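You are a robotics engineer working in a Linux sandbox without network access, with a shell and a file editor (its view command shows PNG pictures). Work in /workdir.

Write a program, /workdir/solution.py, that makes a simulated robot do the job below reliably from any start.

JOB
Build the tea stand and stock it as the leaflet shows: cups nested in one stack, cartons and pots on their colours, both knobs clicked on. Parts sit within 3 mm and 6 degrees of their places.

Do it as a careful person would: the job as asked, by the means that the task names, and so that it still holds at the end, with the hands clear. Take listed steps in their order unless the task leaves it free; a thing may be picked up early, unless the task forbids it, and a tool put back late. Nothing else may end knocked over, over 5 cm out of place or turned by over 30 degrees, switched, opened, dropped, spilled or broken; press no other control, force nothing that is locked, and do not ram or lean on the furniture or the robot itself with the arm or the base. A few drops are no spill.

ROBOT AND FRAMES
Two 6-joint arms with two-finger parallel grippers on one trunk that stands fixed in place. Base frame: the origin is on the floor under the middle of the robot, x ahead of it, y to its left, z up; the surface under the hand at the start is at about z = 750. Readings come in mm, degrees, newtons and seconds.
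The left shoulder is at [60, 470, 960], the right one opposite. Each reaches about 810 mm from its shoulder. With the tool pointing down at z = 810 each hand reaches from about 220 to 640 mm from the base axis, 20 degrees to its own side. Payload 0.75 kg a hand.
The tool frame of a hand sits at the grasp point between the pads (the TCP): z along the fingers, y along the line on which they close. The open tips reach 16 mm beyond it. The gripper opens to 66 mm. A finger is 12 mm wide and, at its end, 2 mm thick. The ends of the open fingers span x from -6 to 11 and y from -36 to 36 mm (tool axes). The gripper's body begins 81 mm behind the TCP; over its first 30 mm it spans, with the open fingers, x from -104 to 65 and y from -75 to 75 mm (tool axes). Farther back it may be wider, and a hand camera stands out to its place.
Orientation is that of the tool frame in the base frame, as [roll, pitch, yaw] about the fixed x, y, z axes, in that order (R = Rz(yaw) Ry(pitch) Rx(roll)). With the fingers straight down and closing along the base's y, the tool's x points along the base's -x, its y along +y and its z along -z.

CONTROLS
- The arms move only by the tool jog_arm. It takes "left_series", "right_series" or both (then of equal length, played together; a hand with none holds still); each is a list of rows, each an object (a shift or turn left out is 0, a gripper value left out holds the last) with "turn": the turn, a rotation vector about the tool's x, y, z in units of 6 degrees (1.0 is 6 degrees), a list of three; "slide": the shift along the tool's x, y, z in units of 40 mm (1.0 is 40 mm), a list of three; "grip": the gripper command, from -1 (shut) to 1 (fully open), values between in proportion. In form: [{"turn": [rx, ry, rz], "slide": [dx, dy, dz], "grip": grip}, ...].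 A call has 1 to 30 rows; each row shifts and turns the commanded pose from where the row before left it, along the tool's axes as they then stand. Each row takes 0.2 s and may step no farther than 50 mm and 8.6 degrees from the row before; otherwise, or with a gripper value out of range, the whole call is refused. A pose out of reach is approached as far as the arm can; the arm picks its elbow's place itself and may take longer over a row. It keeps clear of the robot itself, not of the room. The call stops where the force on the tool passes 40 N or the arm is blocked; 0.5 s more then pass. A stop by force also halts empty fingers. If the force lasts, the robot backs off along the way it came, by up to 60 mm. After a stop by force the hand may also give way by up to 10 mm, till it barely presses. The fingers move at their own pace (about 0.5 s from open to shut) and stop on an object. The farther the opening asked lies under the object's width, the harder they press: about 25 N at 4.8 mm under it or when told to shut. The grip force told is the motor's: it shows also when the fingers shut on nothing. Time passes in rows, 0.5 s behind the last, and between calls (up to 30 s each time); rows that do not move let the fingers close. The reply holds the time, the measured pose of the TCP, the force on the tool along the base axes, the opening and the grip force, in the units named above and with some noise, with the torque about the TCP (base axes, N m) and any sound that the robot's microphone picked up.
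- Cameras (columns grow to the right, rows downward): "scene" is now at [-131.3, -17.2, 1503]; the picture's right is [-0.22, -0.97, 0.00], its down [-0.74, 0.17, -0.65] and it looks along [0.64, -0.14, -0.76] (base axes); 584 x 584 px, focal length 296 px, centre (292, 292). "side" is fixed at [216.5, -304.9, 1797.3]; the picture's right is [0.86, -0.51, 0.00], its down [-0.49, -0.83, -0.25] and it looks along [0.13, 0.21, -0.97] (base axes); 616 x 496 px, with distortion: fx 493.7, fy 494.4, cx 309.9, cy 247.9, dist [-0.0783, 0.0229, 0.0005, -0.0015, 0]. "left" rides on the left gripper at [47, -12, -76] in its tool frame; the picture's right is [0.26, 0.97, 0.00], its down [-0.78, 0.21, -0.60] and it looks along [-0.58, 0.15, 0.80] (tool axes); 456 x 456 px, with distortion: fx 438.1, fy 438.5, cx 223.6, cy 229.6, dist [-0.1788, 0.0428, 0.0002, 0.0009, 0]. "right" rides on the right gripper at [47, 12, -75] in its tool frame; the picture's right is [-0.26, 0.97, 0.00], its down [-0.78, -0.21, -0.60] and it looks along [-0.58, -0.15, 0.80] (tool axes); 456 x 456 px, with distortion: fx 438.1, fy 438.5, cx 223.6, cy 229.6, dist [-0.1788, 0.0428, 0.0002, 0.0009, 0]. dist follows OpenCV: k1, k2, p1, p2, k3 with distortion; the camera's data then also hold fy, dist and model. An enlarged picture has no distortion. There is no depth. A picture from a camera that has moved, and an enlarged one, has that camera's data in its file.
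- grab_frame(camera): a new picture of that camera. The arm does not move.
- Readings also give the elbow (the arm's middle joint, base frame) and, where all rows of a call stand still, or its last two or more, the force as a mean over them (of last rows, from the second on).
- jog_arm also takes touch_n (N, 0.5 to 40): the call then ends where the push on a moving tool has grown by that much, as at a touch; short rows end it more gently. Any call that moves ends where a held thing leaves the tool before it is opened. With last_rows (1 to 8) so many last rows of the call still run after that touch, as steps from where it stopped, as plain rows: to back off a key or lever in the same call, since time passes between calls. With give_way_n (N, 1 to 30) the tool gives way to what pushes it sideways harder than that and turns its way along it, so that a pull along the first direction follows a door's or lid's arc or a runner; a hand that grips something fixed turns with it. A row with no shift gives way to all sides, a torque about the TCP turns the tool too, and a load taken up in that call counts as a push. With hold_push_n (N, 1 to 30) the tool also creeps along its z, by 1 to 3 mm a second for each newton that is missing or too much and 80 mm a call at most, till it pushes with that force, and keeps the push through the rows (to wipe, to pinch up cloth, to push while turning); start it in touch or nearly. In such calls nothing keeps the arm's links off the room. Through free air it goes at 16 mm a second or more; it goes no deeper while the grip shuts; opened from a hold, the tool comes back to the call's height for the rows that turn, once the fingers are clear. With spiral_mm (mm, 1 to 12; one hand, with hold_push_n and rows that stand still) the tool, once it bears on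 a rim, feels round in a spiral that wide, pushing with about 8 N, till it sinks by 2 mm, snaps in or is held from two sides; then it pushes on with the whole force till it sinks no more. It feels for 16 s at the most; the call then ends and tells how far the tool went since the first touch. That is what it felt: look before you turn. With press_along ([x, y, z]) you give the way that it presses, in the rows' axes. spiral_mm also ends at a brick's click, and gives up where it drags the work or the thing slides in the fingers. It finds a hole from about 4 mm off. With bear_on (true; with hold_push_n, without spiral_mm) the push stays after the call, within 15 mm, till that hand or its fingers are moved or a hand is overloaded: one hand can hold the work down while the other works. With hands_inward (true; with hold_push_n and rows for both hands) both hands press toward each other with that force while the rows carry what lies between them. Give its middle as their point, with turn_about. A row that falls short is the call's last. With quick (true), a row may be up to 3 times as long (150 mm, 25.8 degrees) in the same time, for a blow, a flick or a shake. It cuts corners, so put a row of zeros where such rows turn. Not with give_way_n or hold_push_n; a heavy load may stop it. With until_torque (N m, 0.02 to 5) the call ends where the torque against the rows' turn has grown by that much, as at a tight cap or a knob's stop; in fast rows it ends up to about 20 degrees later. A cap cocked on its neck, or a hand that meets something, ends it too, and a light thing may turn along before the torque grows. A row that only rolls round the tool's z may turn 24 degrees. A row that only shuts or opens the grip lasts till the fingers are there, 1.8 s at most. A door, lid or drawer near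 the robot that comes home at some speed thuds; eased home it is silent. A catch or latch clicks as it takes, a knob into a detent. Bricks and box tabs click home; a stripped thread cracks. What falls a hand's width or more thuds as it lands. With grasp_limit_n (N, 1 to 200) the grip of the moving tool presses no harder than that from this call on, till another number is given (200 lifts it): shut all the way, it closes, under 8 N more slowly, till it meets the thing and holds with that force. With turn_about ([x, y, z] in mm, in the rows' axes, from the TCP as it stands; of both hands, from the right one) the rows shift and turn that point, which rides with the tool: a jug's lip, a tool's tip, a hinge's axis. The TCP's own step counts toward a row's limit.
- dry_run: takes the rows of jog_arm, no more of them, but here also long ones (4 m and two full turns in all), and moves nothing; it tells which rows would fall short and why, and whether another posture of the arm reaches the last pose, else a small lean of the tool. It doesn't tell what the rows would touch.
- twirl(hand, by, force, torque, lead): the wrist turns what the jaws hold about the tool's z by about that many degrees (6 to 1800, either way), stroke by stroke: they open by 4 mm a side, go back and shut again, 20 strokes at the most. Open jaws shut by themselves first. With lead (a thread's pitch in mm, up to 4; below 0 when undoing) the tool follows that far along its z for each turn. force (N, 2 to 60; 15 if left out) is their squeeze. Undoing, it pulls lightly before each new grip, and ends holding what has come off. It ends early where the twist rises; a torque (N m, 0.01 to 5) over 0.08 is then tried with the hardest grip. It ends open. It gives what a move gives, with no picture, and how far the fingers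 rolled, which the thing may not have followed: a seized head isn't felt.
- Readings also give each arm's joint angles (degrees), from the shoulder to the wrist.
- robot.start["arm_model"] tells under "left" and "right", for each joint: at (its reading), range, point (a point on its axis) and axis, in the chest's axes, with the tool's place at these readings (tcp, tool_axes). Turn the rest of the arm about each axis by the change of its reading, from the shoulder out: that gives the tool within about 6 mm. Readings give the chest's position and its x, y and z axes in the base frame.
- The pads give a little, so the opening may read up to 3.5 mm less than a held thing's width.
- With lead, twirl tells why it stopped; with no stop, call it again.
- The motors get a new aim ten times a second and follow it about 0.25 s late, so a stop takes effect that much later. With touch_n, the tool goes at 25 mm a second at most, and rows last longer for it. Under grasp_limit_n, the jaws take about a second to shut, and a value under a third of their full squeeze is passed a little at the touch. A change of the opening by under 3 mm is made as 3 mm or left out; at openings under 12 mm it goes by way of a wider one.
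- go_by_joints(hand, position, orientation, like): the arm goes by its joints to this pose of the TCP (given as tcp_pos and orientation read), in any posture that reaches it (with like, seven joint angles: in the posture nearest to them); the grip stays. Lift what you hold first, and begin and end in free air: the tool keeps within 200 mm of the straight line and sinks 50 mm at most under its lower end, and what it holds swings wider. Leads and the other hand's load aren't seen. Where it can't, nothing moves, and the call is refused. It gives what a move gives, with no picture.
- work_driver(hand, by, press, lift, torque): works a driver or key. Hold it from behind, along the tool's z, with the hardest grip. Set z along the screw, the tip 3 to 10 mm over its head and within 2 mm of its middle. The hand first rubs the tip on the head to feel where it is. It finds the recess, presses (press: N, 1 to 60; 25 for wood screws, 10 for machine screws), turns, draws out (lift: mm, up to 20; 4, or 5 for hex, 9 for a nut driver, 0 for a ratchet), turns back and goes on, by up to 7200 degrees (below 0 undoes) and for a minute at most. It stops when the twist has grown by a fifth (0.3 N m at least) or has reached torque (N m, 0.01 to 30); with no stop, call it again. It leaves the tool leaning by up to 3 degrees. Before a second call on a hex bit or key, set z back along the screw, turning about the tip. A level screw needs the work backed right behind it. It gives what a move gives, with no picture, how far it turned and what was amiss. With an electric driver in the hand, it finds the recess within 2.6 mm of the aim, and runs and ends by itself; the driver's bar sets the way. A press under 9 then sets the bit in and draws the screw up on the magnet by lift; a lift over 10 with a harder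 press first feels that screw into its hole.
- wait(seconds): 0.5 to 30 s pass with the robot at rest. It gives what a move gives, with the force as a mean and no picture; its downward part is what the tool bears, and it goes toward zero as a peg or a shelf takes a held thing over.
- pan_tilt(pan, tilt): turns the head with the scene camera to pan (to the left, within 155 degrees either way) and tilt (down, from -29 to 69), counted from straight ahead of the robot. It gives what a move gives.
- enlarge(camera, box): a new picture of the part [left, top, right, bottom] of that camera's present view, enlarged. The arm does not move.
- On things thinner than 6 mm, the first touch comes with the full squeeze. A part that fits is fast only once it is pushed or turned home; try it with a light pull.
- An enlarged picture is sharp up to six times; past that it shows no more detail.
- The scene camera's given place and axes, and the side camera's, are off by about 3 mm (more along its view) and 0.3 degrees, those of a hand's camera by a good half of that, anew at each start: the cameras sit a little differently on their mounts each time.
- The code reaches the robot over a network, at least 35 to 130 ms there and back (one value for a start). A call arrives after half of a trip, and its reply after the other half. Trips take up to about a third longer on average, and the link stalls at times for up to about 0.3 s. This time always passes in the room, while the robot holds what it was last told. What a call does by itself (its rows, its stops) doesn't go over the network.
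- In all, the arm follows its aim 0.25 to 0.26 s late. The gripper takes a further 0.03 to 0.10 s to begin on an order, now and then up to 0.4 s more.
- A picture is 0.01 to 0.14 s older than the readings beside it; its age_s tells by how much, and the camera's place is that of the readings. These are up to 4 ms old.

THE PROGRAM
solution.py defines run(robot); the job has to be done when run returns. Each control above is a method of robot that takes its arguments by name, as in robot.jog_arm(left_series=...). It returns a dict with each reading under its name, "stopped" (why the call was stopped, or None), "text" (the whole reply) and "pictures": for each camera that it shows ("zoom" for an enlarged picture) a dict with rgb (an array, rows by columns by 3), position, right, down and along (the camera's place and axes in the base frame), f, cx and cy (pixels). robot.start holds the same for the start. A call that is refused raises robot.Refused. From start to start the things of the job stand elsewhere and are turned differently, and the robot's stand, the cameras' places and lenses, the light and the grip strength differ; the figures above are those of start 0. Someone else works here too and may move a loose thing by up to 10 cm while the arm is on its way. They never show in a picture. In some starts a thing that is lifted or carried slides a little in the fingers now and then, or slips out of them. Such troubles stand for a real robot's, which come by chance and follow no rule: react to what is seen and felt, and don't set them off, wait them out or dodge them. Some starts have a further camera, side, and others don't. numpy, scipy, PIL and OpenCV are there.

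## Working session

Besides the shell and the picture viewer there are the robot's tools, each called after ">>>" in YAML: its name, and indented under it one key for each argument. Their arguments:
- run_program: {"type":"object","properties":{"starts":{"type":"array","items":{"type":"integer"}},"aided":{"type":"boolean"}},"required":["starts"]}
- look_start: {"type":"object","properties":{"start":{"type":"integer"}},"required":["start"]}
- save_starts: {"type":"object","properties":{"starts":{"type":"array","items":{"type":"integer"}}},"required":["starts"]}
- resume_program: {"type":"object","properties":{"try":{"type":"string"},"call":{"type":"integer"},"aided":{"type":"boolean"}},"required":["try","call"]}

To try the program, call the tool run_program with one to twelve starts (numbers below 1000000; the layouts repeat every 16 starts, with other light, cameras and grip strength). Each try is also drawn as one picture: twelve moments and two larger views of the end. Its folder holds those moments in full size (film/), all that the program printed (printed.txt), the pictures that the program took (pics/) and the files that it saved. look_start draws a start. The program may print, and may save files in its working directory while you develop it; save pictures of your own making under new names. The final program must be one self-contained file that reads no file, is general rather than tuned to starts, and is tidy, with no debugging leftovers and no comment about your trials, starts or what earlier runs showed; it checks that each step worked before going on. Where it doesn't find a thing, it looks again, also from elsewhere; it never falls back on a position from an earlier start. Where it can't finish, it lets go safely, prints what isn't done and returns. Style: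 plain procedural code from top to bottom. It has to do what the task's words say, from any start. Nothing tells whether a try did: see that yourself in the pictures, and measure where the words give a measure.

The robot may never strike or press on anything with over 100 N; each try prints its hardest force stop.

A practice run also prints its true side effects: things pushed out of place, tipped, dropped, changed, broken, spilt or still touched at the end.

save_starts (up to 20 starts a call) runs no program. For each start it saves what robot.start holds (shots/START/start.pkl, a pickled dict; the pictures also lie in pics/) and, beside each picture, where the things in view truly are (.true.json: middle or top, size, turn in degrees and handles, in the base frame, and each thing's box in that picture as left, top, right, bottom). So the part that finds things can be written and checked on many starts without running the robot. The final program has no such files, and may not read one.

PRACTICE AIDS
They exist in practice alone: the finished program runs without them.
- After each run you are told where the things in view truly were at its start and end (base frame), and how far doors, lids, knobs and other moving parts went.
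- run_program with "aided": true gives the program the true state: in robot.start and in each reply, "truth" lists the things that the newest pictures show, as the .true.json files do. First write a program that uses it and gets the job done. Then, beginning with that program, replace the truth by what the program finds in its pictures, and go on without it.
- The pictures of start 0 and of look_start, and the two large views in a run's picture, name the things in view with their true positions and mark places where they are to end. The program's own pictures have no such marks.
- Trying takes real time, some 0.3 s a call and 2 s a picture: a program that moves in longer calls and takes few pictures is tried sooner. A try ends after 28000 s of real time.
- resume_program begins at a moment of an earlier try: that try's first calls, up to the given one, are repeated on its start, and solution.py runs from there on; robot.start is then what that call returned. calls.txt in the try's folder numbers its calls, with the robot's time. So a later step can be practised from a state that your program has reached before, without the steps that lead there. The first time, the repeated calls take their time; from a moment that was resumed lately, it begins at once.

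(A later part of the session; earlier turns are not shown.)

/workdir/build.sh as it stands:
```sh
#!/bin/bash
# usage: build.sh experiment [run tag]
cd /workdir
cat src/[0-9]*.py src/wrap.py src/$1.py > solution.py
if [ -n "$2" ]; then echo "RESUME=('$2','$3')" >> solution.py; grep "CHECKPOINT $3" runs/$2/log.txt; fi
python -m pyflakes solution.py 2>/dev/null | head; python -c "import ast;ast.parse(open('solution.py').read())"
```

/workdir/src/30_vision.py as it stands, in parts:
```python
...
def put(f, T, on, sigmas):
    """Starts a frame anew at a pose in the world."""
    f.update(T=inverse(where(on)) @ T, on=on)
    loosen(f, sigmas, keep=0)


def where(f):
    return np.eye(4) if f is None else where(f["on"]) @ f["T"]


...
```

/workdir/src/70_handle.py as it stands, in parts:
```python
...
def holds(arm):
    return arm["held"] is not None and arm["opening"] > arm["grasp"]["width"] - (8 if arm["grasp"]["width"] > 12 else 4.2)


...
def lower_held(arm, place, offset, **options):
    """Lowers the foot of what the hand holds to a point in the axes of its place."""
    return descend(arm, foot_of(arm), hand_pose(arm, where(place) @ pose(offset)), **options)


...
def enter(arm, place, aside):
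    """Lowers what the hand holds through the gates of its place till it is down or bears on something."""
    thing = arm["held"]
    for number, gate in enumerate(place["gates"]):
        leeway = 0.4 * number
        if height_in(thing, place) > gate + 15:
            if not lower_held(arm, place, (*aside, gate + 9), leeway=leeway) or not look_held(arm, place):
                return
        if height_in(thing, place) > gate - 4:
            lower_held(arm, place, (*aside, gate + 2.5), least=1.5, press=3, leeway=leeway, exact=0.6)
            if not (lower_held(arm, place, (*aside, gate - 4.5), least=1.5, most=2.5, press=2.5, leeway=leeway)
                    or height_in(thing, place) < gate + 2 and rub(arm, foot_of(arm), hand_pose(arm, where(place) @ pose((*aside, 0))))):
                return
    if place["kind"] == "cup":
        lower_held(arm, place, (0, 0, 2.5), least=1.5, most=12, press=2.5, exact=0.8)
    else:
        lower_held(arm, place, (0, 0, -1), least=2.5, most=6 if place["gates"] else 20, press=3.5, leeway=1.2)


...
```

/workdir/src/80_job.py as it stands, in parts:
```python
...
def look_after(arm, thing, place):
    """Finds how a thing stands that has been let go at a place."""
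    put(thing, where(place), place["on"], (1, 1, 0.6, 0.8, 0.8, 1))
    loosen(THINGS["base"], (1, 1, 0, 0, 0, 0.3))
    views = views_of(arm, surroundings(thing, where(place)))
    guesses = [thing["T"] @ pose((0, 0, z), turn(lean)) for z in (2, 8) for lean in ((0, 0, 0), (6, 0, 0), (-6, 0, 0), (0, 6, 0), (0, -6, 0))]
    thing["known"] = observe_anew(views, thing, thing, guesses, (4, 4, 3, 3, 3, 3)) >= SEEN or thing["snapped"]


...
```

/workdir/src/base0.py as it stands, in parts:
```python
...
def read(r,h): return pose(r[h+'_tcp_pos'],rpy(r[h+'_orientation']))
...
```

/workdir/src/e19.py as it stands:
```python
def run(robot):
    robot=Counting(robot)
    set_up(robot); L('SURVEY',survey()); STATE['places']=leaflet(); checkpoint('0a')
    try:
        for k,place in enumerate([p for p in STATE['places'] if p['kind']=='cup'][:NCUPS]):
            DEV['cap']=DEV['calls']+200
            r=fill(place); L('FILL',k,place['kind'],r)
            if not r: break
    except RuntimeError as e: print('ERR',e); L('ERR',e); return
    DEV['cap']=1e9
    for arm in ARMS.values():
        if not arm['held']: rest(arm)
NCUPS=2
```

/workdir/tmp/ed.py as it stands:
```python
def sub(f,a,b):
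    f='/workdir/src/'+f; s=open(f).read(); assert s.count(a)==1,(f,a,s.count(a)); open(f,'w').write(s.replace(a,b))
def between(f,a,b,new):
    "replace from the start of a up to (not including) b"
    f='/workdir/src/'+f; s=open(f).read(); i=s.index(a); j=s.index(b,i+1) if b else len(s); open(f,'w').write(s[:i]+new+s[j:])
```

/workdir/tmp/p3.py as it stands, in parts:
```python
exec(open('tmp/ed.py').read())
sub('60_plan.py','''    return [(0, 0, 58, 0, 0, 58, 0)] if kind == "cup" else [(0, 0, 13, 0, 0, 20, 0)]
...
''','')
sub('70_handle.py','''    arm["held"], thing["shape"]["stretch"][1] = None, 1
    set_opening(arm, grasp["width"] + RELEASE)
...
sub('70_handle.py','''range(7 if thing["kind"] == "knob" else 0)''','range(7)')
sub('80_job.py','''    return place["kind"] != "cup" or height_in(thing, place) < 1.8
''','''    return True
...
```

```bash
cd /workdir; grep -h -A3 TAMP runs/038_start{35,37,47}/log.txt | grep jog | grep -oE ' w [-0-9.]+ ' | sort | uniq -c | head; cat > tmp/p4.py <<'EOF'
exec(open('tmp/ed.py').read())
sub('70_handle.py','''    if place["kind"] == "cup":
        lower_held(arm, place, (0, 0, 2.5), least=1.5, most=12, press=2.5, exact=0.8)
    else:
        lower_held(arm, place, (0, 0, -1), least=2.5, most=6 if place["gates"] else 20, press=3.5, leeway=1.2)
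''','''    if place["kind"] == "cup" and place["below"]:
        lower_held(arm, place, (0, 0, 8), least=2, most=12, press=2.5, exact=0.8)
    lower_held(arm, place, (0, 0, -1), least=2.5, most=6 if place["gates"] else 20, press=3.5, leeway=1.2)
''')
sub('70_handle.py','''    return arm["held"] is not None and arm["opening"] > arm["grasp"]["width"] - (8 if arm["grasp"]["width"] > 12 else 4.2)
''','''    return arm["held"] is not None and arm["opening"] > max(0.3 * arm["grasp"]["width"], arm["grasp"]["width"] - 8)
''')
sub('80_job.py','''    put(thing, where(place), place["on"], (1, 1, 0.6, 0.8, 0.8, 1))
''','''    put(thing, where(place), place["on"], (1, 1, 2 if place["kind"] == "cup" else 0.6, 0.8, 0.8, 1))
''')
EOF
python tmp/p4.py && sed -i 's/NCUPS=2/NCUPS=5/' src/e19.py && ./build.sh e19; grep -h 'PICK' runs/038_start*/log.txt | grep -E 'wall|divider|panel' | grep True | awk '{print $NF}' | sort -n | sed -n '1p;2p;$p'
```

```text
     10  w 0.0 
      6  w 57.7 
4.7
4.7
5.4
```

>>> run_program:
  starts: [32,33,34,36,37,38,42,43,44,45,46,47]

```text
start 32: the program ran to its end; ended at 440 s after 405 calls; force stops 0; side effects: none; picture: runs/041_start32/film.png
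truly, at the start (base frame, mm): stand base middle [467.0, -141.0, 768.0], turned -91.0 degrees; long wall middle [374.0, -139.0, 783.0], turned -91.0 degrees; long wall middle [321.0, -139.0, 783.0], turned -91.0 degrees; short divider middle [515.0, -347.0, 788.0], turned -91.0 degrees; short divider middle [514.0, -387.0, 788.0], turned -91.0 degrees; tall end panel middle [514.0, -427.0, 833.0], turned -91.0 degrees; tall end panel middle [513.0, -467.0, 833.0], turned -91.0 degrees; top rail middle [570.0, -142.0, 776.0], turned -91.0 degrees; small tea cup middle [321.0, 199.0, 786.0], turned -145.0 degrees; small tea cup middle [441.0, 175.0, 786.0], turned -91.0 degrees; small tea cup middle [548.0, 196.0, 786.0], turned 22.0 degrees; small tea cup middle [355.0, 57.0, 786.0], turned 1.0 degrees; small tea cup middle [429.0, 82.0, 786.0], turned -91.0 degrees; tea carton middle [392.0, -405.0, 794.0], turned -91.0 degrees; tea carton middle [391.0, -465.0, 794.0], turned -91.0 degrees; tea carton middle [410.0, -345.0, 794.0], turned 149.0 degrees
truly, at the end (base frame, mm): stand base middle [468.0, -141.0, 768.0], turned -91.0 degrees; long wall middle [374.0, -139.0, 783.0], turned -91.0 degrees; long wall middle [321.0, -139.0, 783.0], turned -91.0 degrees; short divider middle [515.0, -347.0, 788.0], turned -91.0 degrees; short divider middle [514.0, -387.0, 788.0], turned -91.0 degrees; tall end panel middle [514.0, -427.0, 833.0], turned -91.0 degrees; tall end panel middle [513.0, -467.0, 833.0], turned -91.0 degrees; top rail middle [570.0, -142.0, 776.0], turned -91.0 degrees; small tea cup middle [470.0, -52.0, 833.0], turned 78.0 degrees; small tea cup middle [470.0, -52.0, 845.0], turned 150.0 degrees; small tea cup middle [470.0, -52.0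, 859.0], turned -67.0 degrees; small tea cup middle [470.0, -52.0, 804.0], turned -38.0 degrees; small tea cup middle [470.0, -52.0, 817.0], turned -94.0 degrees; tea carton middle [392.0, -405.0, 794.0], turned -91.0 degrees; tea carton middle [391.0, -465.0, 794.0], turned -91.0 degrees; tea carton middle [410.0, -345.0, 794.0], turned 149.0 degrees

start 33: the program ran to its end; ended at 368 s after 365 calls; force stops 0; side effects: none; picture: runs/041_start33/film.png
truly, at the start (base frame, mm): stand base middle [566.0, -49.0, 768.0], turned -89.0 degrees; long wall middle [473.0, -50.0, 783.0], turned -89.0 degrees; long wall middle [420.0, -51.0, 783.0], turned -89.0 degrees; short divider middle [620.0, -253.0, 788.0], turned -89.0 degrees; short divider middle [620.0, -293.0, 788.0], turned -89.0 degrees; tall end panel middle [620.0, -333.0, 833.0], turned -89.0 degrees; tall end panel middle [621.0, -373.0, 833.0], turned -89.0 degrees; top rail middle [669.0, -48.0, 776.0], turned -89.0 degrees; small tea cup middle [432.0, 265.0, 786.0], turned -89.0 degrees; small tea cup middle [534.0, 293.0, 786.0], turned -93.0 degrees; small tea cup middle [653.0, 290.0, 786.0], turned 34.0 degrees; small tea cup middle [428.0, 172.0, 786.0], turned -89.0 degrees; small tea cup middle [523.0, 173.0, 786.0], turned -89.0 degrees; tea carton middle [513.0, -317.0, 794.0], turned -26.0 degrees; tea carton middle [499.0, -375.0, 794.0], turned -89.0 degrees; tea carton middle [498.0, -255.0, 794.0], turned -89.0 degrees
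truly, at the end (base frame, mm): stand base middle [567.0, -49.0, 768.0], turned -89.0 degrees; long wall middle [473.0, -50.0, 783.0], turned -89.0 degrees; long wall middle [420.0, -51.0, 783.0], turned -89.0 degrees; short divider middle [620.0, -253.0, 788.0], turned -89.0 degrees; short divider middle [620.0, -293.0, 788.0], turned -89.0 degrees; tall end panel middle [620.0, -333.0, 833.0], turned -89.0 degrees; tall end panel middle [621.0, -373.0, 833.0], turned -89.0 degrees; top rail middle [669.0, -48.0, 776.0], turned -89.0 degrees; small tea cup middle [567.0, 41.0, 859.0], turned -44.0 degrees; small tea cup middle [567.0, 41.0, 831.0], turned -139.0 degrees; small tea cup middle [567.0, 41.0, 804.0], turned 28.0 degrees; small tea cup middle [567.0, 41.0, 844.0], turned 167.0 degrees; small tea cup middle [567.0, 41.0, 816.0], turned -80.0 degrees; tea carton middle [513.0, -317.0, 794.0], turned -26.0 degrees; tea carton middle [499.0, -375.0, 794.0], turned -89.0 degrees; tea carton middle [498.0, -255.0, 794.0], turned -89.0 degrees

start 34: the program ran to its end; ended at 376 s after 367 calls; force stops 0; side effects: none; picture: runs/041_start34/film.png
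truly, at the start (base frame, mm): stand base middle [481.0, -142.0, 768.0], turned -90.0 degrees; long wall middle [388.0, -142.0, 783.0], turned -90.0 degrees; long wall middle [335.0, -142.0, 783.0], turned -90.0 degrees; short divider middle [533.0, -347.0, 788.0], turned -90.0 degrees; short divider middle [533.0, -387.0, 788.0], turned -90.0 degrees; tall end panel middle [534.0, -427.0, 833.0], turned -90.0 degrees; tall end panel middle [534.0, -467.0, 833.0], turned -90.0 degrees; top rail middle [584.0, -141.0, 776.0], turned -90.0 degrees; small tea cup middle [319.0, 178.0, 786.0], turned 171.0 degrees; small tea cup middle [450.0, 200.0, 786.0], turned 152.0 degrees; small tea cup middle [542.0, 196.0, 786.0], turned 6.0 degrees; small tea cup middle [345.0, 80.0, 786.0], turned -90.0 degrees; small tea cup middle [440.0, 80.0, 786.0], turned -90.0 degrees; tea carton middle [336.0, -462.0, 794.0], turned 58.0 degrees; tea carton middle [350.0, -526.0, 789.0], turned -91.0 degrees; tea carton middle [411.0, -347.0, 794.0], turned -90.0 degrees
truly, at the end (base frame, mm): stand base middle [482.0, -142.0, 768.0], turned -90.0 degrees; long wall middle [389.0, -142.0, 783.0], turned -90.0 degrees; long wall middle [336.0, -142.0, 783.0], turned -90.0 degrees; short divider middle [533.0, -347.0, 788.0], turned -90.0 degrees; short divider middle [533.0, -387.0, 788.0], turned -90.0 degrees; tall end panel middle [534.0, -427.0, 833.0], turned -90.0 degrees; tall end panel middle [534.0, -467.0, 833.0], turned -90.0 degrees; top rail middle [585.0, -141.0, 776.0], turned -90.0 degrees; small tea cup middle [482.0, -53.0, 829.0], turned -38.0 degrees; small tea cup middle [482.0, -53.0, 844.0], turned -103.0 degrees; small tea cup middle [482.0, -53.0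, 857.0], turned 5.0 degrees; small tea cup middle [482.0, -53.0, 804.0], turned -146.0 degrees; small tea cup middle [482.0, -53.0, 816.0], turned -110.0 degrees; tea carton middle [336.0, -462.0, 794.0], turned 58.0 degrees; tea carton middle [350.0, -526.0, 789.0], turned -91.0 degrees; tea carton middle [411.0, -347.0, 794.0], turned -90.0 degrees

start 36: the program ran to its end; ended at 366 s after 374 calls; force stops 0; side effects: none; picture: runs/041_start36/film.png
truly, at the start (base frame, mm): stand base middle [534.0, 10.0, 768.0], turned -90.0 degrees; long wall middle [441.0, 10.0, 783.0], turned -90.0 degrees; long wall middle [388.0, 10.0, 783.0], turned -90.0 degrees; short divider middle [585.0, -195.0, 788.0], turned -90.0 degrees; short divider middle [585.0, -235.0, 788.0], turned -90.0 degrees; tall end panel middle [585.0, -275.0, 833.0], turned -90.0 degrees; tall end panel middle [585.0, -315.0, 833.0], turned -90.0 degrees; top rail middle [637.0, 10.0, 776.0], turned -90.0 degrees; small tea cup middle [403.0, 325.0, 786.0], turned -90.0 degrees; small tea cup middle [503.0, 325.0, 786.0], turned -90.0 degrees; small tea cup middle [632.0, 348.0, 786.0], turned -171.0 degrees; small tea cup middle [412.0, 218.0, 786.0], turned 105.0 degrees; small tea cup middle [493.0, 232.0, 786.0], turned -90.0 degrees; tea carton middle [463.0, -255.0, 794.0], turned -90.0 degrees; tea carton middle [479.0, -322.0, 794.0], turned 141.0 degrees; tea carton middle [482.0, -192.0, 794.0], turned 135.0 degrees
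truly, at the end (base frame, mm): stand base middle [534.0, 10.0, 768.0], turned -90.0 degrees; long wall middle [441.0, 10.0, 783.0], turned -90.0 degrees; long wall middle [388.0, 10.0, 783.0], turned -90.0 degrees; short divider middle [585.0, -195.0, 788.0], turned -90.0 degrees; short divider middle [585.0, -235.0, 788.0], turned -90.0 degrees; tall end panel middle [585.0, -275.0, 833.0], turned -90.0 degrees; tall end panel middle [585.0, -315.0, 833.0], turned -90.0 degrees; top rail middle [637.0, 10.0, 776.0], turned -90.0 degrees; small tea cup middle [534.0, 99.0, 842.0], turned -31.0 degrees; small tea cup middle [534.0, 99.0, 816.0], turned -157.0 degrees; small tea cup middle [534.0, 99.0, 855.0], turned -157.0 degrees; small tea cup middle [534.0, 99.0, 829.0], turned 167.0 degrees; small tea cup middle [534.0, 99.0, 804.0], turned -139.0 degrees; tea carton middle [463.0, -255.0, 794.0], turned -90.0 degrees; tea carton middle [479.0, -322.0, 794.0], turned 141.0 degrees; tea carton middle [482.0, -192.0, 794.0], turned 135.0 degrees

start 37: the program ran to its end; ended at 380 s after 376 calls; force stops 0; side effects: none; picture: runs/041_start37/film.png
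truly, at the start (base frame, mm): stand base middle [516.0, -138.0, 768.0], turned -91.0 degrees; long wall middle [423.0, -135.0, 783.0], turned -91.0 degrees; long wall middle [370.0, -134.0, 783.0], turned -91.0 degrees; short divider middle [562.0, -344.0, 788.0], turned -91.0 degrees; short divider middle [561.0, -384.0, 788.0], turned -91.0 degrees; tall end panel middle [560.0, -424.0, 833.0], turned -91.0 degrees; tall end panel middle [559.0, -464.0, 833.0], turned -91.0 degrees; top rail middle [619.0, -140.0, 776.0], turned -91.0 degrees; small tea cup middle [412.0, 204.0, 786.0], turned 165.0 degrees; small tea cup middle [493.0, 178.0, 786.0], turned -91.0 degrees; small tea cup middle [607.0, 189.0, 786.0], turned 53.0 degrees; small tea cup middle [363.0, 84.0, 786.0], turned 170.0 degrees; small tea cup middle [470.0, 79.0, 786.0], turned 51.0 degrees; tea carton middle [438.0, -401.0, 794.0], turned -91.0 degrees; tea carton middle [437.0, -461.0, 794.0], turned -91.0 degrees; tea carton middle [440.0, -341.0, 794.0], turned -91.0 degrees
truly, at the end (base frame, mm): stand base middle [516.0, -138.0, 768.0], turned -92.0 degrees; long wall middle [423.0, -135.0, 783.0], turned -91.0 degrees; long wall middle [370.0, -134.0, 783.0], turned -91.0 degrees; short divider middle [562.0, -344.0, 788.0], turned -91.0 degrees; short divider middle [561.0, -384.0, 788.0], turned -91.0 degrees; tall end panel middle [560.0, -424.0, 833.0], turned -91.0 degrees; tall end panel middle [559.0, -464.0, 833.0], turned -91.0 degrees; top rail middle [619.0, -140.0, 776.0], turned -91.0 degrees; small tea cup middle [520.0, -48.0, 856.0], turned 47.0 degrees; small tea cup middle [520.0, -48.0, 843.0], turned -151.0 degrees; small tea cup middle [520.0, -48.0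, 829.0], turned 66.0 degrees; small tea cup middle [520.0, -48.0, 804.0], turned 138.0 degrees; small tea cup middle [520.0, -48.0, 816.0], turned 48.0 degrees; tea carton middle [438.0, -401.0, 794.0], turned -91.0 degrees; tea carton middle [437.0, -461.0, 794.0], turned -91.0 degrees; tea carton middle [440.0, -341.0, 794.0], turned -91.0 degrees

start 38: the program ran to its end; ended at 364 s after 364 calls; force stops 0; side effects: none; picture: runs/041_start38/film.png
truly, at the start (base frame, mm): stand base middle [479.0, -45.0, 768.0], turned -91.0 degrees; long wall middle [386.0, -44.0, 783.0], turned -91.0 degrees; long wall middle [333.0, -44.0, 783.0], turned -91.0 degrees; short divider middle [528.0, -251.0, 788.0], turned -91.0 degrees; short divider middle [528.0, -291.0, 788.0], turned -91.0 degrees; tall end panel middle [528.0, -331.0, 833.0], turned -91.0 degrees; tall end panel middle [527.0, -371.0, 833.0], turned -91.0 degrees; top rail middle [582.0, -46.0, 776.0], turned -91.0 degrees; small tea cup middle [352.0, 271.0, 786.0], turned -91.0 degrees; small tea cup middle [452.0, 270.0, 786.0], turned -91.0 degrees; small tea cup middle [552.0, 269.0, 786.0], turned -91.0 degrees; small tea cup middle [346.0, 178.0, 786.0], turned -91.0 degrees; small tea cup middle [441.0, 177.0, 786.0], turned -91.0 degrees; tea carton middle [304.0, -60.0, 794.0], turned 178.0 degrees; tea carton middle [405.0, -370.0, 794.0], turned -91.0 degrees; tea carton middle [423.0, -247.0, 794.0], turned 83.0 degrees
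truly, at the end (base frame, mm): stand base middle [479.0, -46.0, 768.0], turned -91.0 degrees; long wall middle [386.0, -45.0, 783.0], turned -91.0 degrees; long wall middle [333.0, -44.0, 783.0], turned -91.0 degrees; short divider middle [528.0, -251.0, 788.0], turned -91.0 degrees; short divider middle [528.0, -291.0, 788.0], turned -91.0 degrees; tall end panel middle [528.0, -331.0, 833.0], turned -91.0 degrees; tall end panel middle [527.0, -371.0, 833.0], turned -91.0 degrees; top rail middle [582.0, -47.0, 776.0], turned -91.0 degrees; small tea cup middle [481.0, 44.0, 859.0], turned -61.0 degrees; small tea cup middle [481.0, 44.0, 816.0], turned -59.0 degrees; small tea cup middle [481.0, 44.0, 804.0], turned -77.0 degrees; small tea cup middle [481.0, 44.0, 844.0], turned -118.0 degrees; small tea cup middle [481.0, 44.0, 831.0], turned -28.0 degrees; tea carton middle [304.0, -60.0, 794.0], turned 178.0 degrees; tea carton middle [405.0, -370.0, 794.0], turned -91.0 degrees; tea carton middle [423.0, -247.0, 794.0], turned 83.0 degrees

start 42: the program ran to its end; ended at 395 s after 371 calls; force stops 0; side effects: none; picture: runs/041_start42/film.png
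truly, at the start (base frame, mm): stand base middle [534.0, -90.0, 768.0], turned -90.0 degrees; long wall middle [441.0, -90.0, 783.0], turned -90.0 degrees; long wall middle [388.0, -90.0, 783.0], turned -90.0 degrees; short divider middle [585.0, -295.0, 788.0], turned -90.0 degrees; short divider middle [585.0, -335.0, 788.0], turned -90.0 degrees; tall end panel middle [585.0, -375.0, 833.0], turned -90.0 degrees; tall end panel middle [585.0, -415.0, 833.0], turned -90.0 degrees; top rail middle [637.0, -90.0, 776.0], turned -90.0 degrees; small tea cup middle [371.0, 228.0, 786.0], turned -56.0 degrees; small tea cup middle [503.0, 225.0, 786.0], turned -90.0 degrees; small tea cup middle [602.0, 193.0, 786.0], turned -73.0 degrees; small tea cup middle [398.0, 132.0, 786.0], turned -90.0 degrees; small tea cup middle [493.0, 132.0, 786.0], turned -90.0 degrees; tea carton middle [450.0, -380.0, 794.0], turned 90.0 degrees; tea carton middle [387.0, -416.0, 794.0], turned 8.0 degrees; tea carton middle [463.0, -295.0, 794.0], turned -90.0 degrees
truly, at the end (base frame, mm): stand base middle [534.0, -90.0, 768.0], turned -90.0 degrees; long wall middle [441.0, -90.0, 783.0], turned -90.0 degrees; long wall middle [388.0, -90.0, 783.0], turned -90.0 degrees; short divider middle [585.0, -295.0, 788.0], turned -90.0 degrees; short divider middle [585.0, -335.0, 788.0], turned -90.0 degrees; tall end panel middle [585.0, -375.0, 833.0], turned -90.0 degrees; tall end panel middle [585.0, -415.0, 833.0], turned -90.0 degrees; top rail middle [637.0, -90.0, 776.0], turned -90.0 degrees; small tea cup middle [536.0, -1.0, 857.0], turned 78.0 degrees; small tea cup middle [536.0, -1.0, 829.0], turned -151.0 degrees; small tea cup middle [536.0, -1.0, 804.0],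 turned -115.0 degrees; small tea cup middle [536.0, -1.0, 841.0], turned -133.0 degrees; small tea cup middle [536.0, -1.0, 816.0], turned -133.0 degrees; tea carton middle [450.0, -380.0, 794.0], turned 90.0 degrees; tea carton middle [387.0, -416.0, 794.0], turned 8.0 degrees; tea carton middle [463.0, -295.0, 794.0], turned -90.0 degrees

start 43: the program ran to its end; ended at 367 s after 355 calls; force stops 0; side effects: none; picture: runs/041_start43/film.png
truly, at the start (base frame, mm): stand base middle [484.0, 60.0, 768.0], turned -90.0 degrees; long wall middle [391.0, 60.0, 783.0], turned -90.0 degrees; long wall middle [338.0, 60.0, 783.0], turned -90.0 degrees; short divider middle [535.0, -145.0, 788.0], turned -90.0 degrees; short divider middle [535.0, -185.0, 788.0], turned -90.0 degrees; tall end panel middle [535.0, -225.0, 833.0], turned -90.0 degrees; tall end panel middle [535.0, -265.0, 833.0], turned -90.0 degrees; top rail middle [587.0, 60.0, 776.0], turned -90.0 degrees; small tea cup middle [353.0, 375.0, 786.0], turned -90.0 degrees; small tea cup middle [445.0, 401.0, 786.0], turned -87.0 degrees; small tea cup middle [565.0, 354.0, 786.0], turned 74.0 degrees; small tea cup middle [348.0, 282.0, 786.0], turned -90.0 degrees; small tea cup middle [443.0, 282.0, 786.0], turned -90.0 degrees; tea carton middle [413.0, -205.0, 794.0], turned -90.0 degrees; tea carton middle [413.0, -265.0, 794.0], turned -90.0 degrees; tea carton middle [413.0, -145.0, 794.0], turned -90.0 degrees
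truly, at the end (base frame, mm): stand base middle [484.0, 60.0, 768.0], turned -90.0 degrees; long wall middle [391.0, 60.0, 783.0], turned -90.0 degrees; long wall middle [338.0, 60.0, 783.0], turned -90.0 degrees; short divider middle [535.0, -145.0, 788.0], turned -90.0 degrees; short divider middle [535.0, -185.0, 788.0], turned -90.0 degrees; tall end panel middle [535.0, -225.0, 833.0], turned -90.0 degrees; tall end panel middle [535.0, -265.0, 833.0], turned -90.0 degrees; top rail middle [587.0, 60.0, 776.0], turned -90.0 degrees; small tea cup middle [483.0, 149.0, 841.0], turned -135.0 degrees; small tea cup middle [483.0, 149.0, 829.0], turned -117.0 degrees; small tea cup middle [483.0, 149.0, 804.0], turned 45.0 degrees; small tea cup middle [483.0, 149.0, 857.0], turned -105.0 degrees; small tea cup middle [483.0, 149.0, 816.0], turned -117.0 degrees; tea carton middle [413.0, -205.0, 794.0], turned -90.0 degrees; tea carton middle [413.0, -265.0, 794.0], turned -90.0 degrees; tea carton middle [413.0, -145.0, 794.0], turned -90.0 degrees

start 44: the program ran to its end; ended at 304 s after 260 calls; force stops 0; side effects: none; picture: runs/041_start44/film.png
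truly, at the start (base frame, mm): stand base middle [533.0, -56.0, 768.0], turned 91.0 degrees; long wall middle [441.0, -40.0, 783.0], turned -90.0 degrees; long wall middle [388.0, -40.0, 783.0], turned -90.0 degrees; short divider middle [585.0, -245.0, 788.0], turned -90.0 degrees; short divider middle [585.0, -285.0, 788.0], turned -90.0 degrees; tall end panel middle [585.0, -325.0, 833.0], turned -90.0 degrees; tall end panel middle [585.0, -365.0, 833.0], turned -90.0 degrees; top rail middle [637.0, -40.0, 776.0], turned -90.0 degrees; small tea cup middle [383.0, 273.0, 786.0], turned 52.0 degrees; small tea cup middle [519.0, 282.0, 786.0], turned -166.0 degrees; small tea cup middle [618.0, 263.0, 786.0], turned -81.0 degrees; small tea cup middle [389.0, 174.0, 786.0], turned 5.0 degrees; small tea cup middle [481.0, 162.0, 786.0], turned 16.0 degrees; tea carton middle [326.0, -68.0, 789.0], turned -5.0 degrees; tea carton middle [469.0, -301.0, 794.0], turned -118.0 degrees; tea carton middle [463.0, -245.0, 794.0], turned -90.0 degrees
truly, at the end (base frame, mm): stand base middle [533.0, -56.0, 768.0], turned 91.0 degrees; long wall middle [441.0, -40.0, 783.0], turned -90.0 degrees; long wall middle [388.0, -40.0, 783.0], turned -90.0 degrees; short divider middle [585.0, -245.0, 788.0], turned -90.0 degrees; short divider middle [585.0, -285.0, 788.0], turned -90.0 degrees; tall end panel middle [585.0, -325.0, 833.0], turned -90.0 degrees; tall end panel middle [585.0, -365.0, 833.0], turned -90.0 degrees; top rail middle [637.0, -40.0, 776.0], turned -90.0 degrees; small tea cup middle [383.0, 273.0, 786.0], turned 52.0 degrees; small tea cup middle [519.0, 282.0, 786.0], turned -166.0 degrees; small tea cup middle [618.0, 263.0, 786.0],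 turned -81.0 degrees; small tea cup middle [535.0, -145.0, 804.0], turned -85.0 degrees; small tea cup middle [488.0, 161.0, 786.0], turned -3.0 degrees; tea carton middle [326.0, -68.0, 789.0], turned -5.0 degrees; tea carton middle [469.0, -301.0, 794.0], turned -118.0 degrees; tea carton middle [463.0, -245.0, 794.0], turned -90.0 degrees

start 45: the program ran to its end; ended at 364 s after 350 calls; force stops 0; side effects: none; picture: runs/041_start45/film.png
truly, at the start (base frame, mm): stand base middle [534.0, -32.0, 768.0], turned -90.0 degrees; long wall middle [441.0, -32.0, 783.0], turned -90.0 degrees; long wall middle [388.0, -32.0, 783.0], turned -90.0 degrees; short divider middle [585.0, -237.0, 788.0], turned -90.0 degrees; short divider middle [585.0, -277.0, 788.0], turned -90.0 degrees; tall end panel middle [585.0, -317.0, 833.0], turned -90.0 degrees; tall end panel middle [585.0, -357.0, 833.0], turned -90.0 degrees; top rail middle [637.0, -32.0, 776.0], turned -90.0 degrees; small tea cup middle [376.0, 274.0, 786.0], turned -123.0 degrees; small tea cup middle [503.0, 283.0, 786.0], turned -90.0 degrees; small tea cup middle [603.0, 283.0, 786.0], turned -90.0 degrees; small tea cup middle [398.0, 190.0, 786.0], turned -90.0 degrees; small tea cup middle [493.0, 190.0, 786.0], turned -90.0 degrees; tea carton middle [502.0, -302.0, 794.0], turned -180.0 degrees; tea carton middle [463.0, -357.0, 794.0], turned -90.0 degrees; tea carton middle [429.0, -249.0, 794.0], turned -167.0 degrees
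truly, at the end (base frame, mm): stand base middle [534.0, -32.0, 768.0], turned -90.0 degrees; long wall middle [441.0, -32.0, 783.0], turned -90.0 degrees; long wall middle [388.0, -32.0, 783.0], turned -90.0 degrees; short divider middle [585.0, -237.0, 788.0], turned -90.0 degrees; short divider middle [585.0, -277.0, 788.0], turned -90.0 degrees; tall end panel middle [585.0, -317.0, 833.0], turned -90.0 degrees; tall end panel middle [585.0, -357.0, 833.0], turned -90.0 degrees; top rail middle [637.0, -32.0, 776.0], turned -90.0 degrees; small tea cup middle [535.0, 58.0, 848.0], turned 120.0 degrees; small tea cup middle [535.0, 58.0, 817.0], turned -76.0 degrees; small tea cup middle [535.0, 58.0, 804.0], turned -93.0 degrees; small tea cup middle [535.0, 58.0, 860.0], turned 30.0 degrees; small tea cup middle [535.0, 58.0, 832.0], turned -101.0 degrees; tea carton middle [502.0, -302.0, 794.0], turned -180.0 degrees; tea carton middle [463.0, -357.0, 794.0], turned -90.0 degrees; tea carton middle [429.0, -249.0, 794.0], turned -167.0 degrees

start 46: the program ran to its end; ended at 469 s after 399 calls; force stops 0; side effects: none; picture: runs/041_start46/film.png
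truly, at the start (base frame, mm): stand base middle [465.0, -92.0, 768.0], turned -91.0 degrees; long wall middle [372.0, -90.0, 783.0], turned -91.0 degrees; long wall middle [319.0, -90.0, 783.0], turned -91.0 degrees; short divider middle [513.0, -297.0, 788.0], turned -91.0 degrees; short divider middle [512.0, -337.0, 788.0], turned -91.0 degrees; tall end panel middle [511.0, -377.0, 833.0], turned -91.0 degrees; tall end panel middle [511.0, -417.0, 833.0], turned -91.0 degrees; top rail middle [568.0, -93.0, 776.0], turned -91.0 degrees; small tea cup middle [338.0, 225.0, 786.0], turned -91.0 degrees; small tea cup middle [438.0, 224.0, 786.0], turned -91.0 degrees; small tea cup middle [538.0, 222.0, 786.0], turned -91.0 degrees; small tea cup middle [332.0, 132.0, 786.0], turned -91.0 degrees; small tea cup middle [427.0, 131.0, 786.0], turned -91.0 degrees; tea carton middle [390.0, -356.0, 794.0], turned -91.0 degrees; tea carton middle [414.0, -423.0, 794.0], turned -168.0 degrees; tea carton middle [391.0, -296.0, 794.0], turned -91.0 degrees
truly, at the end (base frame, mm): stand base middle [465.0, -92.0, 768.0], turned -91.0 degrees; long wall middle [372.0, -90.0, 783.0], turned -91.0 degrees; long wall middle [319.0, -90.0, 783.0], turned -91.0 degrees; short divider middle [513.0, -298.0, 788.0], turned -91.0 degrees; short divider middle [512.0, -338.0, 788.0], turned -91.0 degrees; tall end panel middle [511.0, -378.0, 833.0], turned -91.0 degrees; tall end panel middle [511.0, -417.0, 833.0], turned -91.0 degrees; top rail middle [568.0, -93.0, 776.0], turned -91.0 degrees; small tea cup middle [466.0, -1.0, 860.0], turned 150.0 degrees; small tea cup middle [466.0, -1.0, 829.0], turned -79.0 degrees; small tea cup middle [466.0, -1.0, 804.0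], turned -61.0 degrees; small tea cup middle [466.0, -1.0, 817.0], turned -115.0 degrees; small tea cup middle [466.0, -1.0, 845.0], turned -88.0 degrees; tea carton middle [390.0, -356.0, 794.0], turned -91.0 degrees; tea carton middle [414.0, -423.0, 794.0], turned -168.0 degrees; tea carton middle [391.0, -296.0, 794.0], turned -91.0 degrees

start 47: the program ran to its end; ended at 419 s after 389 calls; force stops 0; side effects: none; picture: runs/041_start47/film.png
truly, at the start (base frame, mm): stand base middle [518.0, 15.0, 768.0], turned -92.0 degrees; long wall middle [425.0, 17.0, 783.0], turned -92.0 degrees; long wall middle [372.0, 19.0, 783.0], turned -92.0 degrees; short divider middle [564.0, -191.0, 788.0], turned -92.0 degrees; short divider middle [562.0, -231.0, 788.0], turned -92.0 degrees; tall end panel middle [561.0, -271.0, 833.0], turned -92.0 degrees; tall end panel middle [560.0, -311.0, 833.0], turned -92.0 degrees; top rail middle [621.0, 12.0, 776.0], turned -92.0 degrees; small tea cup middle [387.0, 349.0, 786.0], turned 97.0 degrees; small tea cup middle [496.0, 331.0, 786.0], turned -92.0 degrees; small tea cup middle [579.0, 331.0, 786.0], turned -81.0 degrees; small tea cup middle [401.0, 253.0, 786.0], turned 14.0 degrees; small tea cup middle [483.0, 238.0, 786.0], turned -92.0 degrees; tea carton middle [458.0, -243.0, 794.0], turned -91.0 degrees; tea carton middle [438.0, -308.0, 794.0], turned -92.0 degrees; tea carton middle [442.0, -188.0, 794.0], turned -92.0 degrees
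truly, at the end (base frame, mm): stand base middle [518.0, 15.0, 768.0], turned -92.0 degrees; long wall middle [425.0, 17.0, 783.0], turned -92.0 degrees; long wall middle [372.0, 19.0, 783.0], turned -92.0 degrees; short divider middle [564.0, -191.0, 788.0], turned -92.0 degrees; short divider middle [563.0, -231.0, 788.0], turned -92.0 degrees; tall end panel middle [561.0, -271.0, 833.0], turned -92.0 degrees; tall end panel middle [560.0, -311.0, 833.0], turned -92.0 degrees; top rail middle [621.0, 12.0, 776.0], turned -92.0 degrees; small tea cup middle [522.0, 105.0, 844.0], turned 130.0 degrees; small tea cup middle [522.0, 105.0, 804.0], turned -102.0 degrees; small tea cup middle [522.0, 105.0, 857.0], turned -86.0 degrees; small tea cup middle [522.0, 105.0, 830.0], turned -32.0 degrees; small tea cup middle [522.0, 105.0, 816.0], turned -66.0 degrees; tea carton middle [458.0, -243.0, 794.0], turned -91.0 degrees; tea carton middle [438.0, -308.0, 794.0], turned -92.0 degrees; tea carton middle [442.0, -188.0, 794.0], turned -92.0 degrees
```

```bash
cd /workdir; . tmp/fn.sh; ls runs/041_start45/film; brief 041_start44 110 260 170; for r in 32 45 46 42; do echo == $r; grep -E 'ENTER|AFTER' runs/041_start$r/log.txt | sed -e 's/ t[0-9]* c[0-9]*\]/]/' -e 's/  */ /g' | cut -c1-100; done
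```

```text
00_0s.png
01_19s.png
02_47s.png
03_66s.png
04_99s.png
05_118s.png
06_148s.png
07_174s.png
08_216s.png
09_253s.png
10_313s.png
11_364s.png
[113] look 18 s0.96 l0.90 r0.91 corr 0.4 slip [-0.6 -0.7 0.3 -0.5 0.4 -0.3] 0.87[0, 42, 43] at [0.34 1.5 0.01 -0.38 0.12 -0.16] 
[113] SEAT True
[113] release [0.34 1.5 0.01 -0.38 0.12 -0.16]
[119] look 19 s0.96 l0.91 r0.99 corr 1.1 
[119] AFTER True [0.76 0.3 -0.34 -0.21 0.03 0. ]
[119] CARRY True
[119] FILL 0 cup True
[119] relay cup 2 right cost 9.9 at [0. 29. 59.] w2 along [0.28 0.82 -0.5 ] RELAY [540. -120. -5.]
[119] relay None
[119] relay None
[119] relay None
[119] PLAN cup cup 2 right cost 8.0 at [0. 29. 59.] w2 along [0.28 0.82 -0.5 ]
[126] look 20 s0.94 l0.93 r0.94 corr 1.0 
[135] look 21 s0.92 l0.93 r0.91 corr 0.7 
[141] grasp off [0. -0.2 0.3] w 4.6
[141] release 
[145] PICK cup 2 False 17.6
[145] CARRY False
[145] relay cup 2 right cost 11.4 at [0. 29. 59.] w2 along [0.28 0.82 -0.5 ] RELAY [540. 40. -5.]
[145] relay None
[145] relay None
[145] relay None
[145] PLAN cup cup 2 right cost 9.4 at [0. 29. 59.] w2 along [0.28 0.82 -0.5 ]
[152] look 22 s0.93 l0.93 r0.90 corr 1.3 
[161] look 23 s0.92 l0.92 r0.78 corr 0.3 
[168] grasp off [0.4 -0. -0.3] w 4.6
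[168] release 
[172] PICK cup 2 False 17.6
[172] CARRY False
[172] relay cup 2 right cost 11.4 at [0. 29. 59.] w2 along [0.28 0.82 -0.5 ] RELAY [540. 40. -5.]
[172] relay None
[172] relay None
[172] relay None
[172] PLAN cup cup 2 right cost 9.5 at [0. 29. 59.] w2 along [0.28 0.82 -0.5 ]
[178] look 24 s0.94 l0.90 r0.90 corr 0.6 
[187] look 25 s0.93 l0.92 r0.83 corr 0.1 
[194] grasp off [0.8 0.3 0.4] w 4.6
[194] release 
[197] PICK cup 2 False 17.8
[197] CARRY False
[197] relay cup 2 right cost 14.1 at [0. 29. 59.] w2 along [0.28 0.82 -0.5 ] RELAY [540. 40. -5.]
[197] relay None
[197] relay None
[197] relay None
[197] PLAN cup cup 2 right cost 12.2 at [0. 29. 59.] w2 along [0.28 0.82 -0.5 ]
[204] look 26 s0.94 l0.92 r0.92 corr 0.4 
[215] look 27 s0.93 l0.93 r0.91 corr 0.8 
[223] grasp off [0.7 0. -0.8] w 5.4
[223] release 
[226] PICK cup 2 False 17.4
[226] CARRY False
[226] relay cup 2 right cost 15.6 at [0. 29. 59.] w2 along [0.28 0.82 -0.5 ] RELAY [540. -120. -5.]
[226] relay None
[226] relay None
[226] relay None
[226] PLAN cup cup 2 right cost 13.7 at [0. 29. 59.] w2 along [0.28 0.82 -0.5 ]
[233] look 28 s0.94 l0.94 r0.96 corr 0.4 
[244] look 29 s0.94 l0.92 r0.90 corr 0.3 
[250] grasp off [0.1 0.5 -0.1] w 5.3
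[250] release 
[255] PICK cup 2 False 18.2
[255] CARRY False
[255] relay None
[255] relay None
[255] relay None
[255] relay None
[255] PLAN cup None
[255] relay None
[255] relay None
[255] relay None
[255] relay None
[255] PLAN cup None
[255] FILL 1 cup False
[260] look 30 r0.98 corr 0.2 
== 32
[102] ENTER (0, 0) [ 2.12 0.25 0.06 0.04 -0.31 0.04]
[112] AFTER True [ 0.77 0.36 -0.05 0.35 0.43 -0.01]
[204] ENTER (0, 0) [ 1.72 -0.04 2.19 0.04 -0.66 -0.11]
[214] AFTER True [ 0.19 -0.65 2.11 -0.08 0.39 0. ]
[264] ENTER (0, 0) [-0.75 1.21 4.59 0.54 -0.22 0.07]
[274] AFTER True [ 0.17 -0.49 3.43 -0.06 -0.44 0. ]
[328] ENTER (0, 0) [-0.64 0.75 4.75 -0.68 0.86 -0.32]
[338] AFTER True [ 0.04 -1.36 3.18 0.22 -0.45 -0. ]
[390] ENTER (0, 0) [-0.63 1.61 4.65 0.24 0.28 -0.15]
[400] AFTER True [ 0.33 -0.8 1.81 -0.15 -0.6 0.01]
== 45
[97] ENTER (0, 0) [ 1.36 -0.64 0.46 -0.61 -0.33 0.15]
[107] AFTER True [ 0.72 -0.25 -0.06 -0.14 0.37 -0.01]
[158] ENTER (0, 0) [-0.24 -0.22 1.68 0.09 -0.25 -0.08]
[168] AFTER True [-1.26 0.51 1.51 0.64 -0.22 -0.01]
[217] ENTER (0, 0) [ 0.97 -0.94 2.61 0.06 -1.08 -0. ]
[227] AFTER True [-0.04 0.83 3.25 -0.3 0.59 0. ]
[277] ENTER (0, 0) [-0.57 0.89 4.35 0.38 0.55 -0.15]
[287] AFTER True [-0.49 0.52 3.65 -0.2 0.03 -0. ]
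[336] ENTER (0, 0) [-0.35 -1.35 5.19 -0.83 0.33 0.07]
[346] AFTER True [ 1.41 -0.6 2.67 0.66 0.2 -0. ]
== 46
[104] ENTER (0, 0) [ 0.36 -0.79 0.44 -0.07 -0.07 -0.08]
[114] AFTER True [ 0.79 -0.36 -0.4 0.51 -0.34 -0. ]
[196] ENTER (0, 0) [ 0.41 0.32 1.73 -0.09 -0.5 -0.23]
[206] AFTER True [-0.04 -0.55 1.68 -0.55 -0.02 0.01]
[258] ENTER (0, 0) [ 0.66 -0.42 2.57 -0.13 -0.39 0.05]
[268] AFTER True [-0.54 -0.72 1.1 0.25 0.34 0.01]
[320] ENTER (0, 0) [ 0.67 0.04 3.74 0.13 -0.7 0.04]
[330] AFTER True [ 0.21 -0.16 2.47 -0.14 0.65 0.01]
[383] ENTER (0, 0) [-0.28 1.24 4.19 0.92 0.87 -0.13]
[393] AFTER True [-0.62 -0.91 1.83 0.41 -0.11 0. ]
== 42
[104] ENTER (0, 0) [ 1.65 1.47 0.37 0.43 -0.5 0.19]
[114] AFTER True [ 0.59 0.71 0.23 -0.43 -0.08 0. ]
[165] ENTER (0, 0) [ 0.63 0.38 0.95 -0.07 -0.04 0.16]
[175] AFTER True [-0.71 0.3 -0.3 0.33 0.35 -0.01]
[229] ENTER (0, 0) [ 0.54 0.24 -0.5 0.62 -0.43 -0.07]
[239] AFTER True [-0.89 0.8 -1.12 0.19 0.2 -0. ]
[294] ENTER (0, 0) [ 0.9 0.35 1.41 0.01 -1.36 0.13]
[304] AFTER True [-0.81 1.16 -2.4 -0.07 0.1 0. ]
[356] ENTER (0, 0) [-0.07 0.33 -0.69 -0.84 0.47 -0.33]
[366] AFTER True [-0.19 -0.53 -0.28 0.6 0.12 0.01]
```

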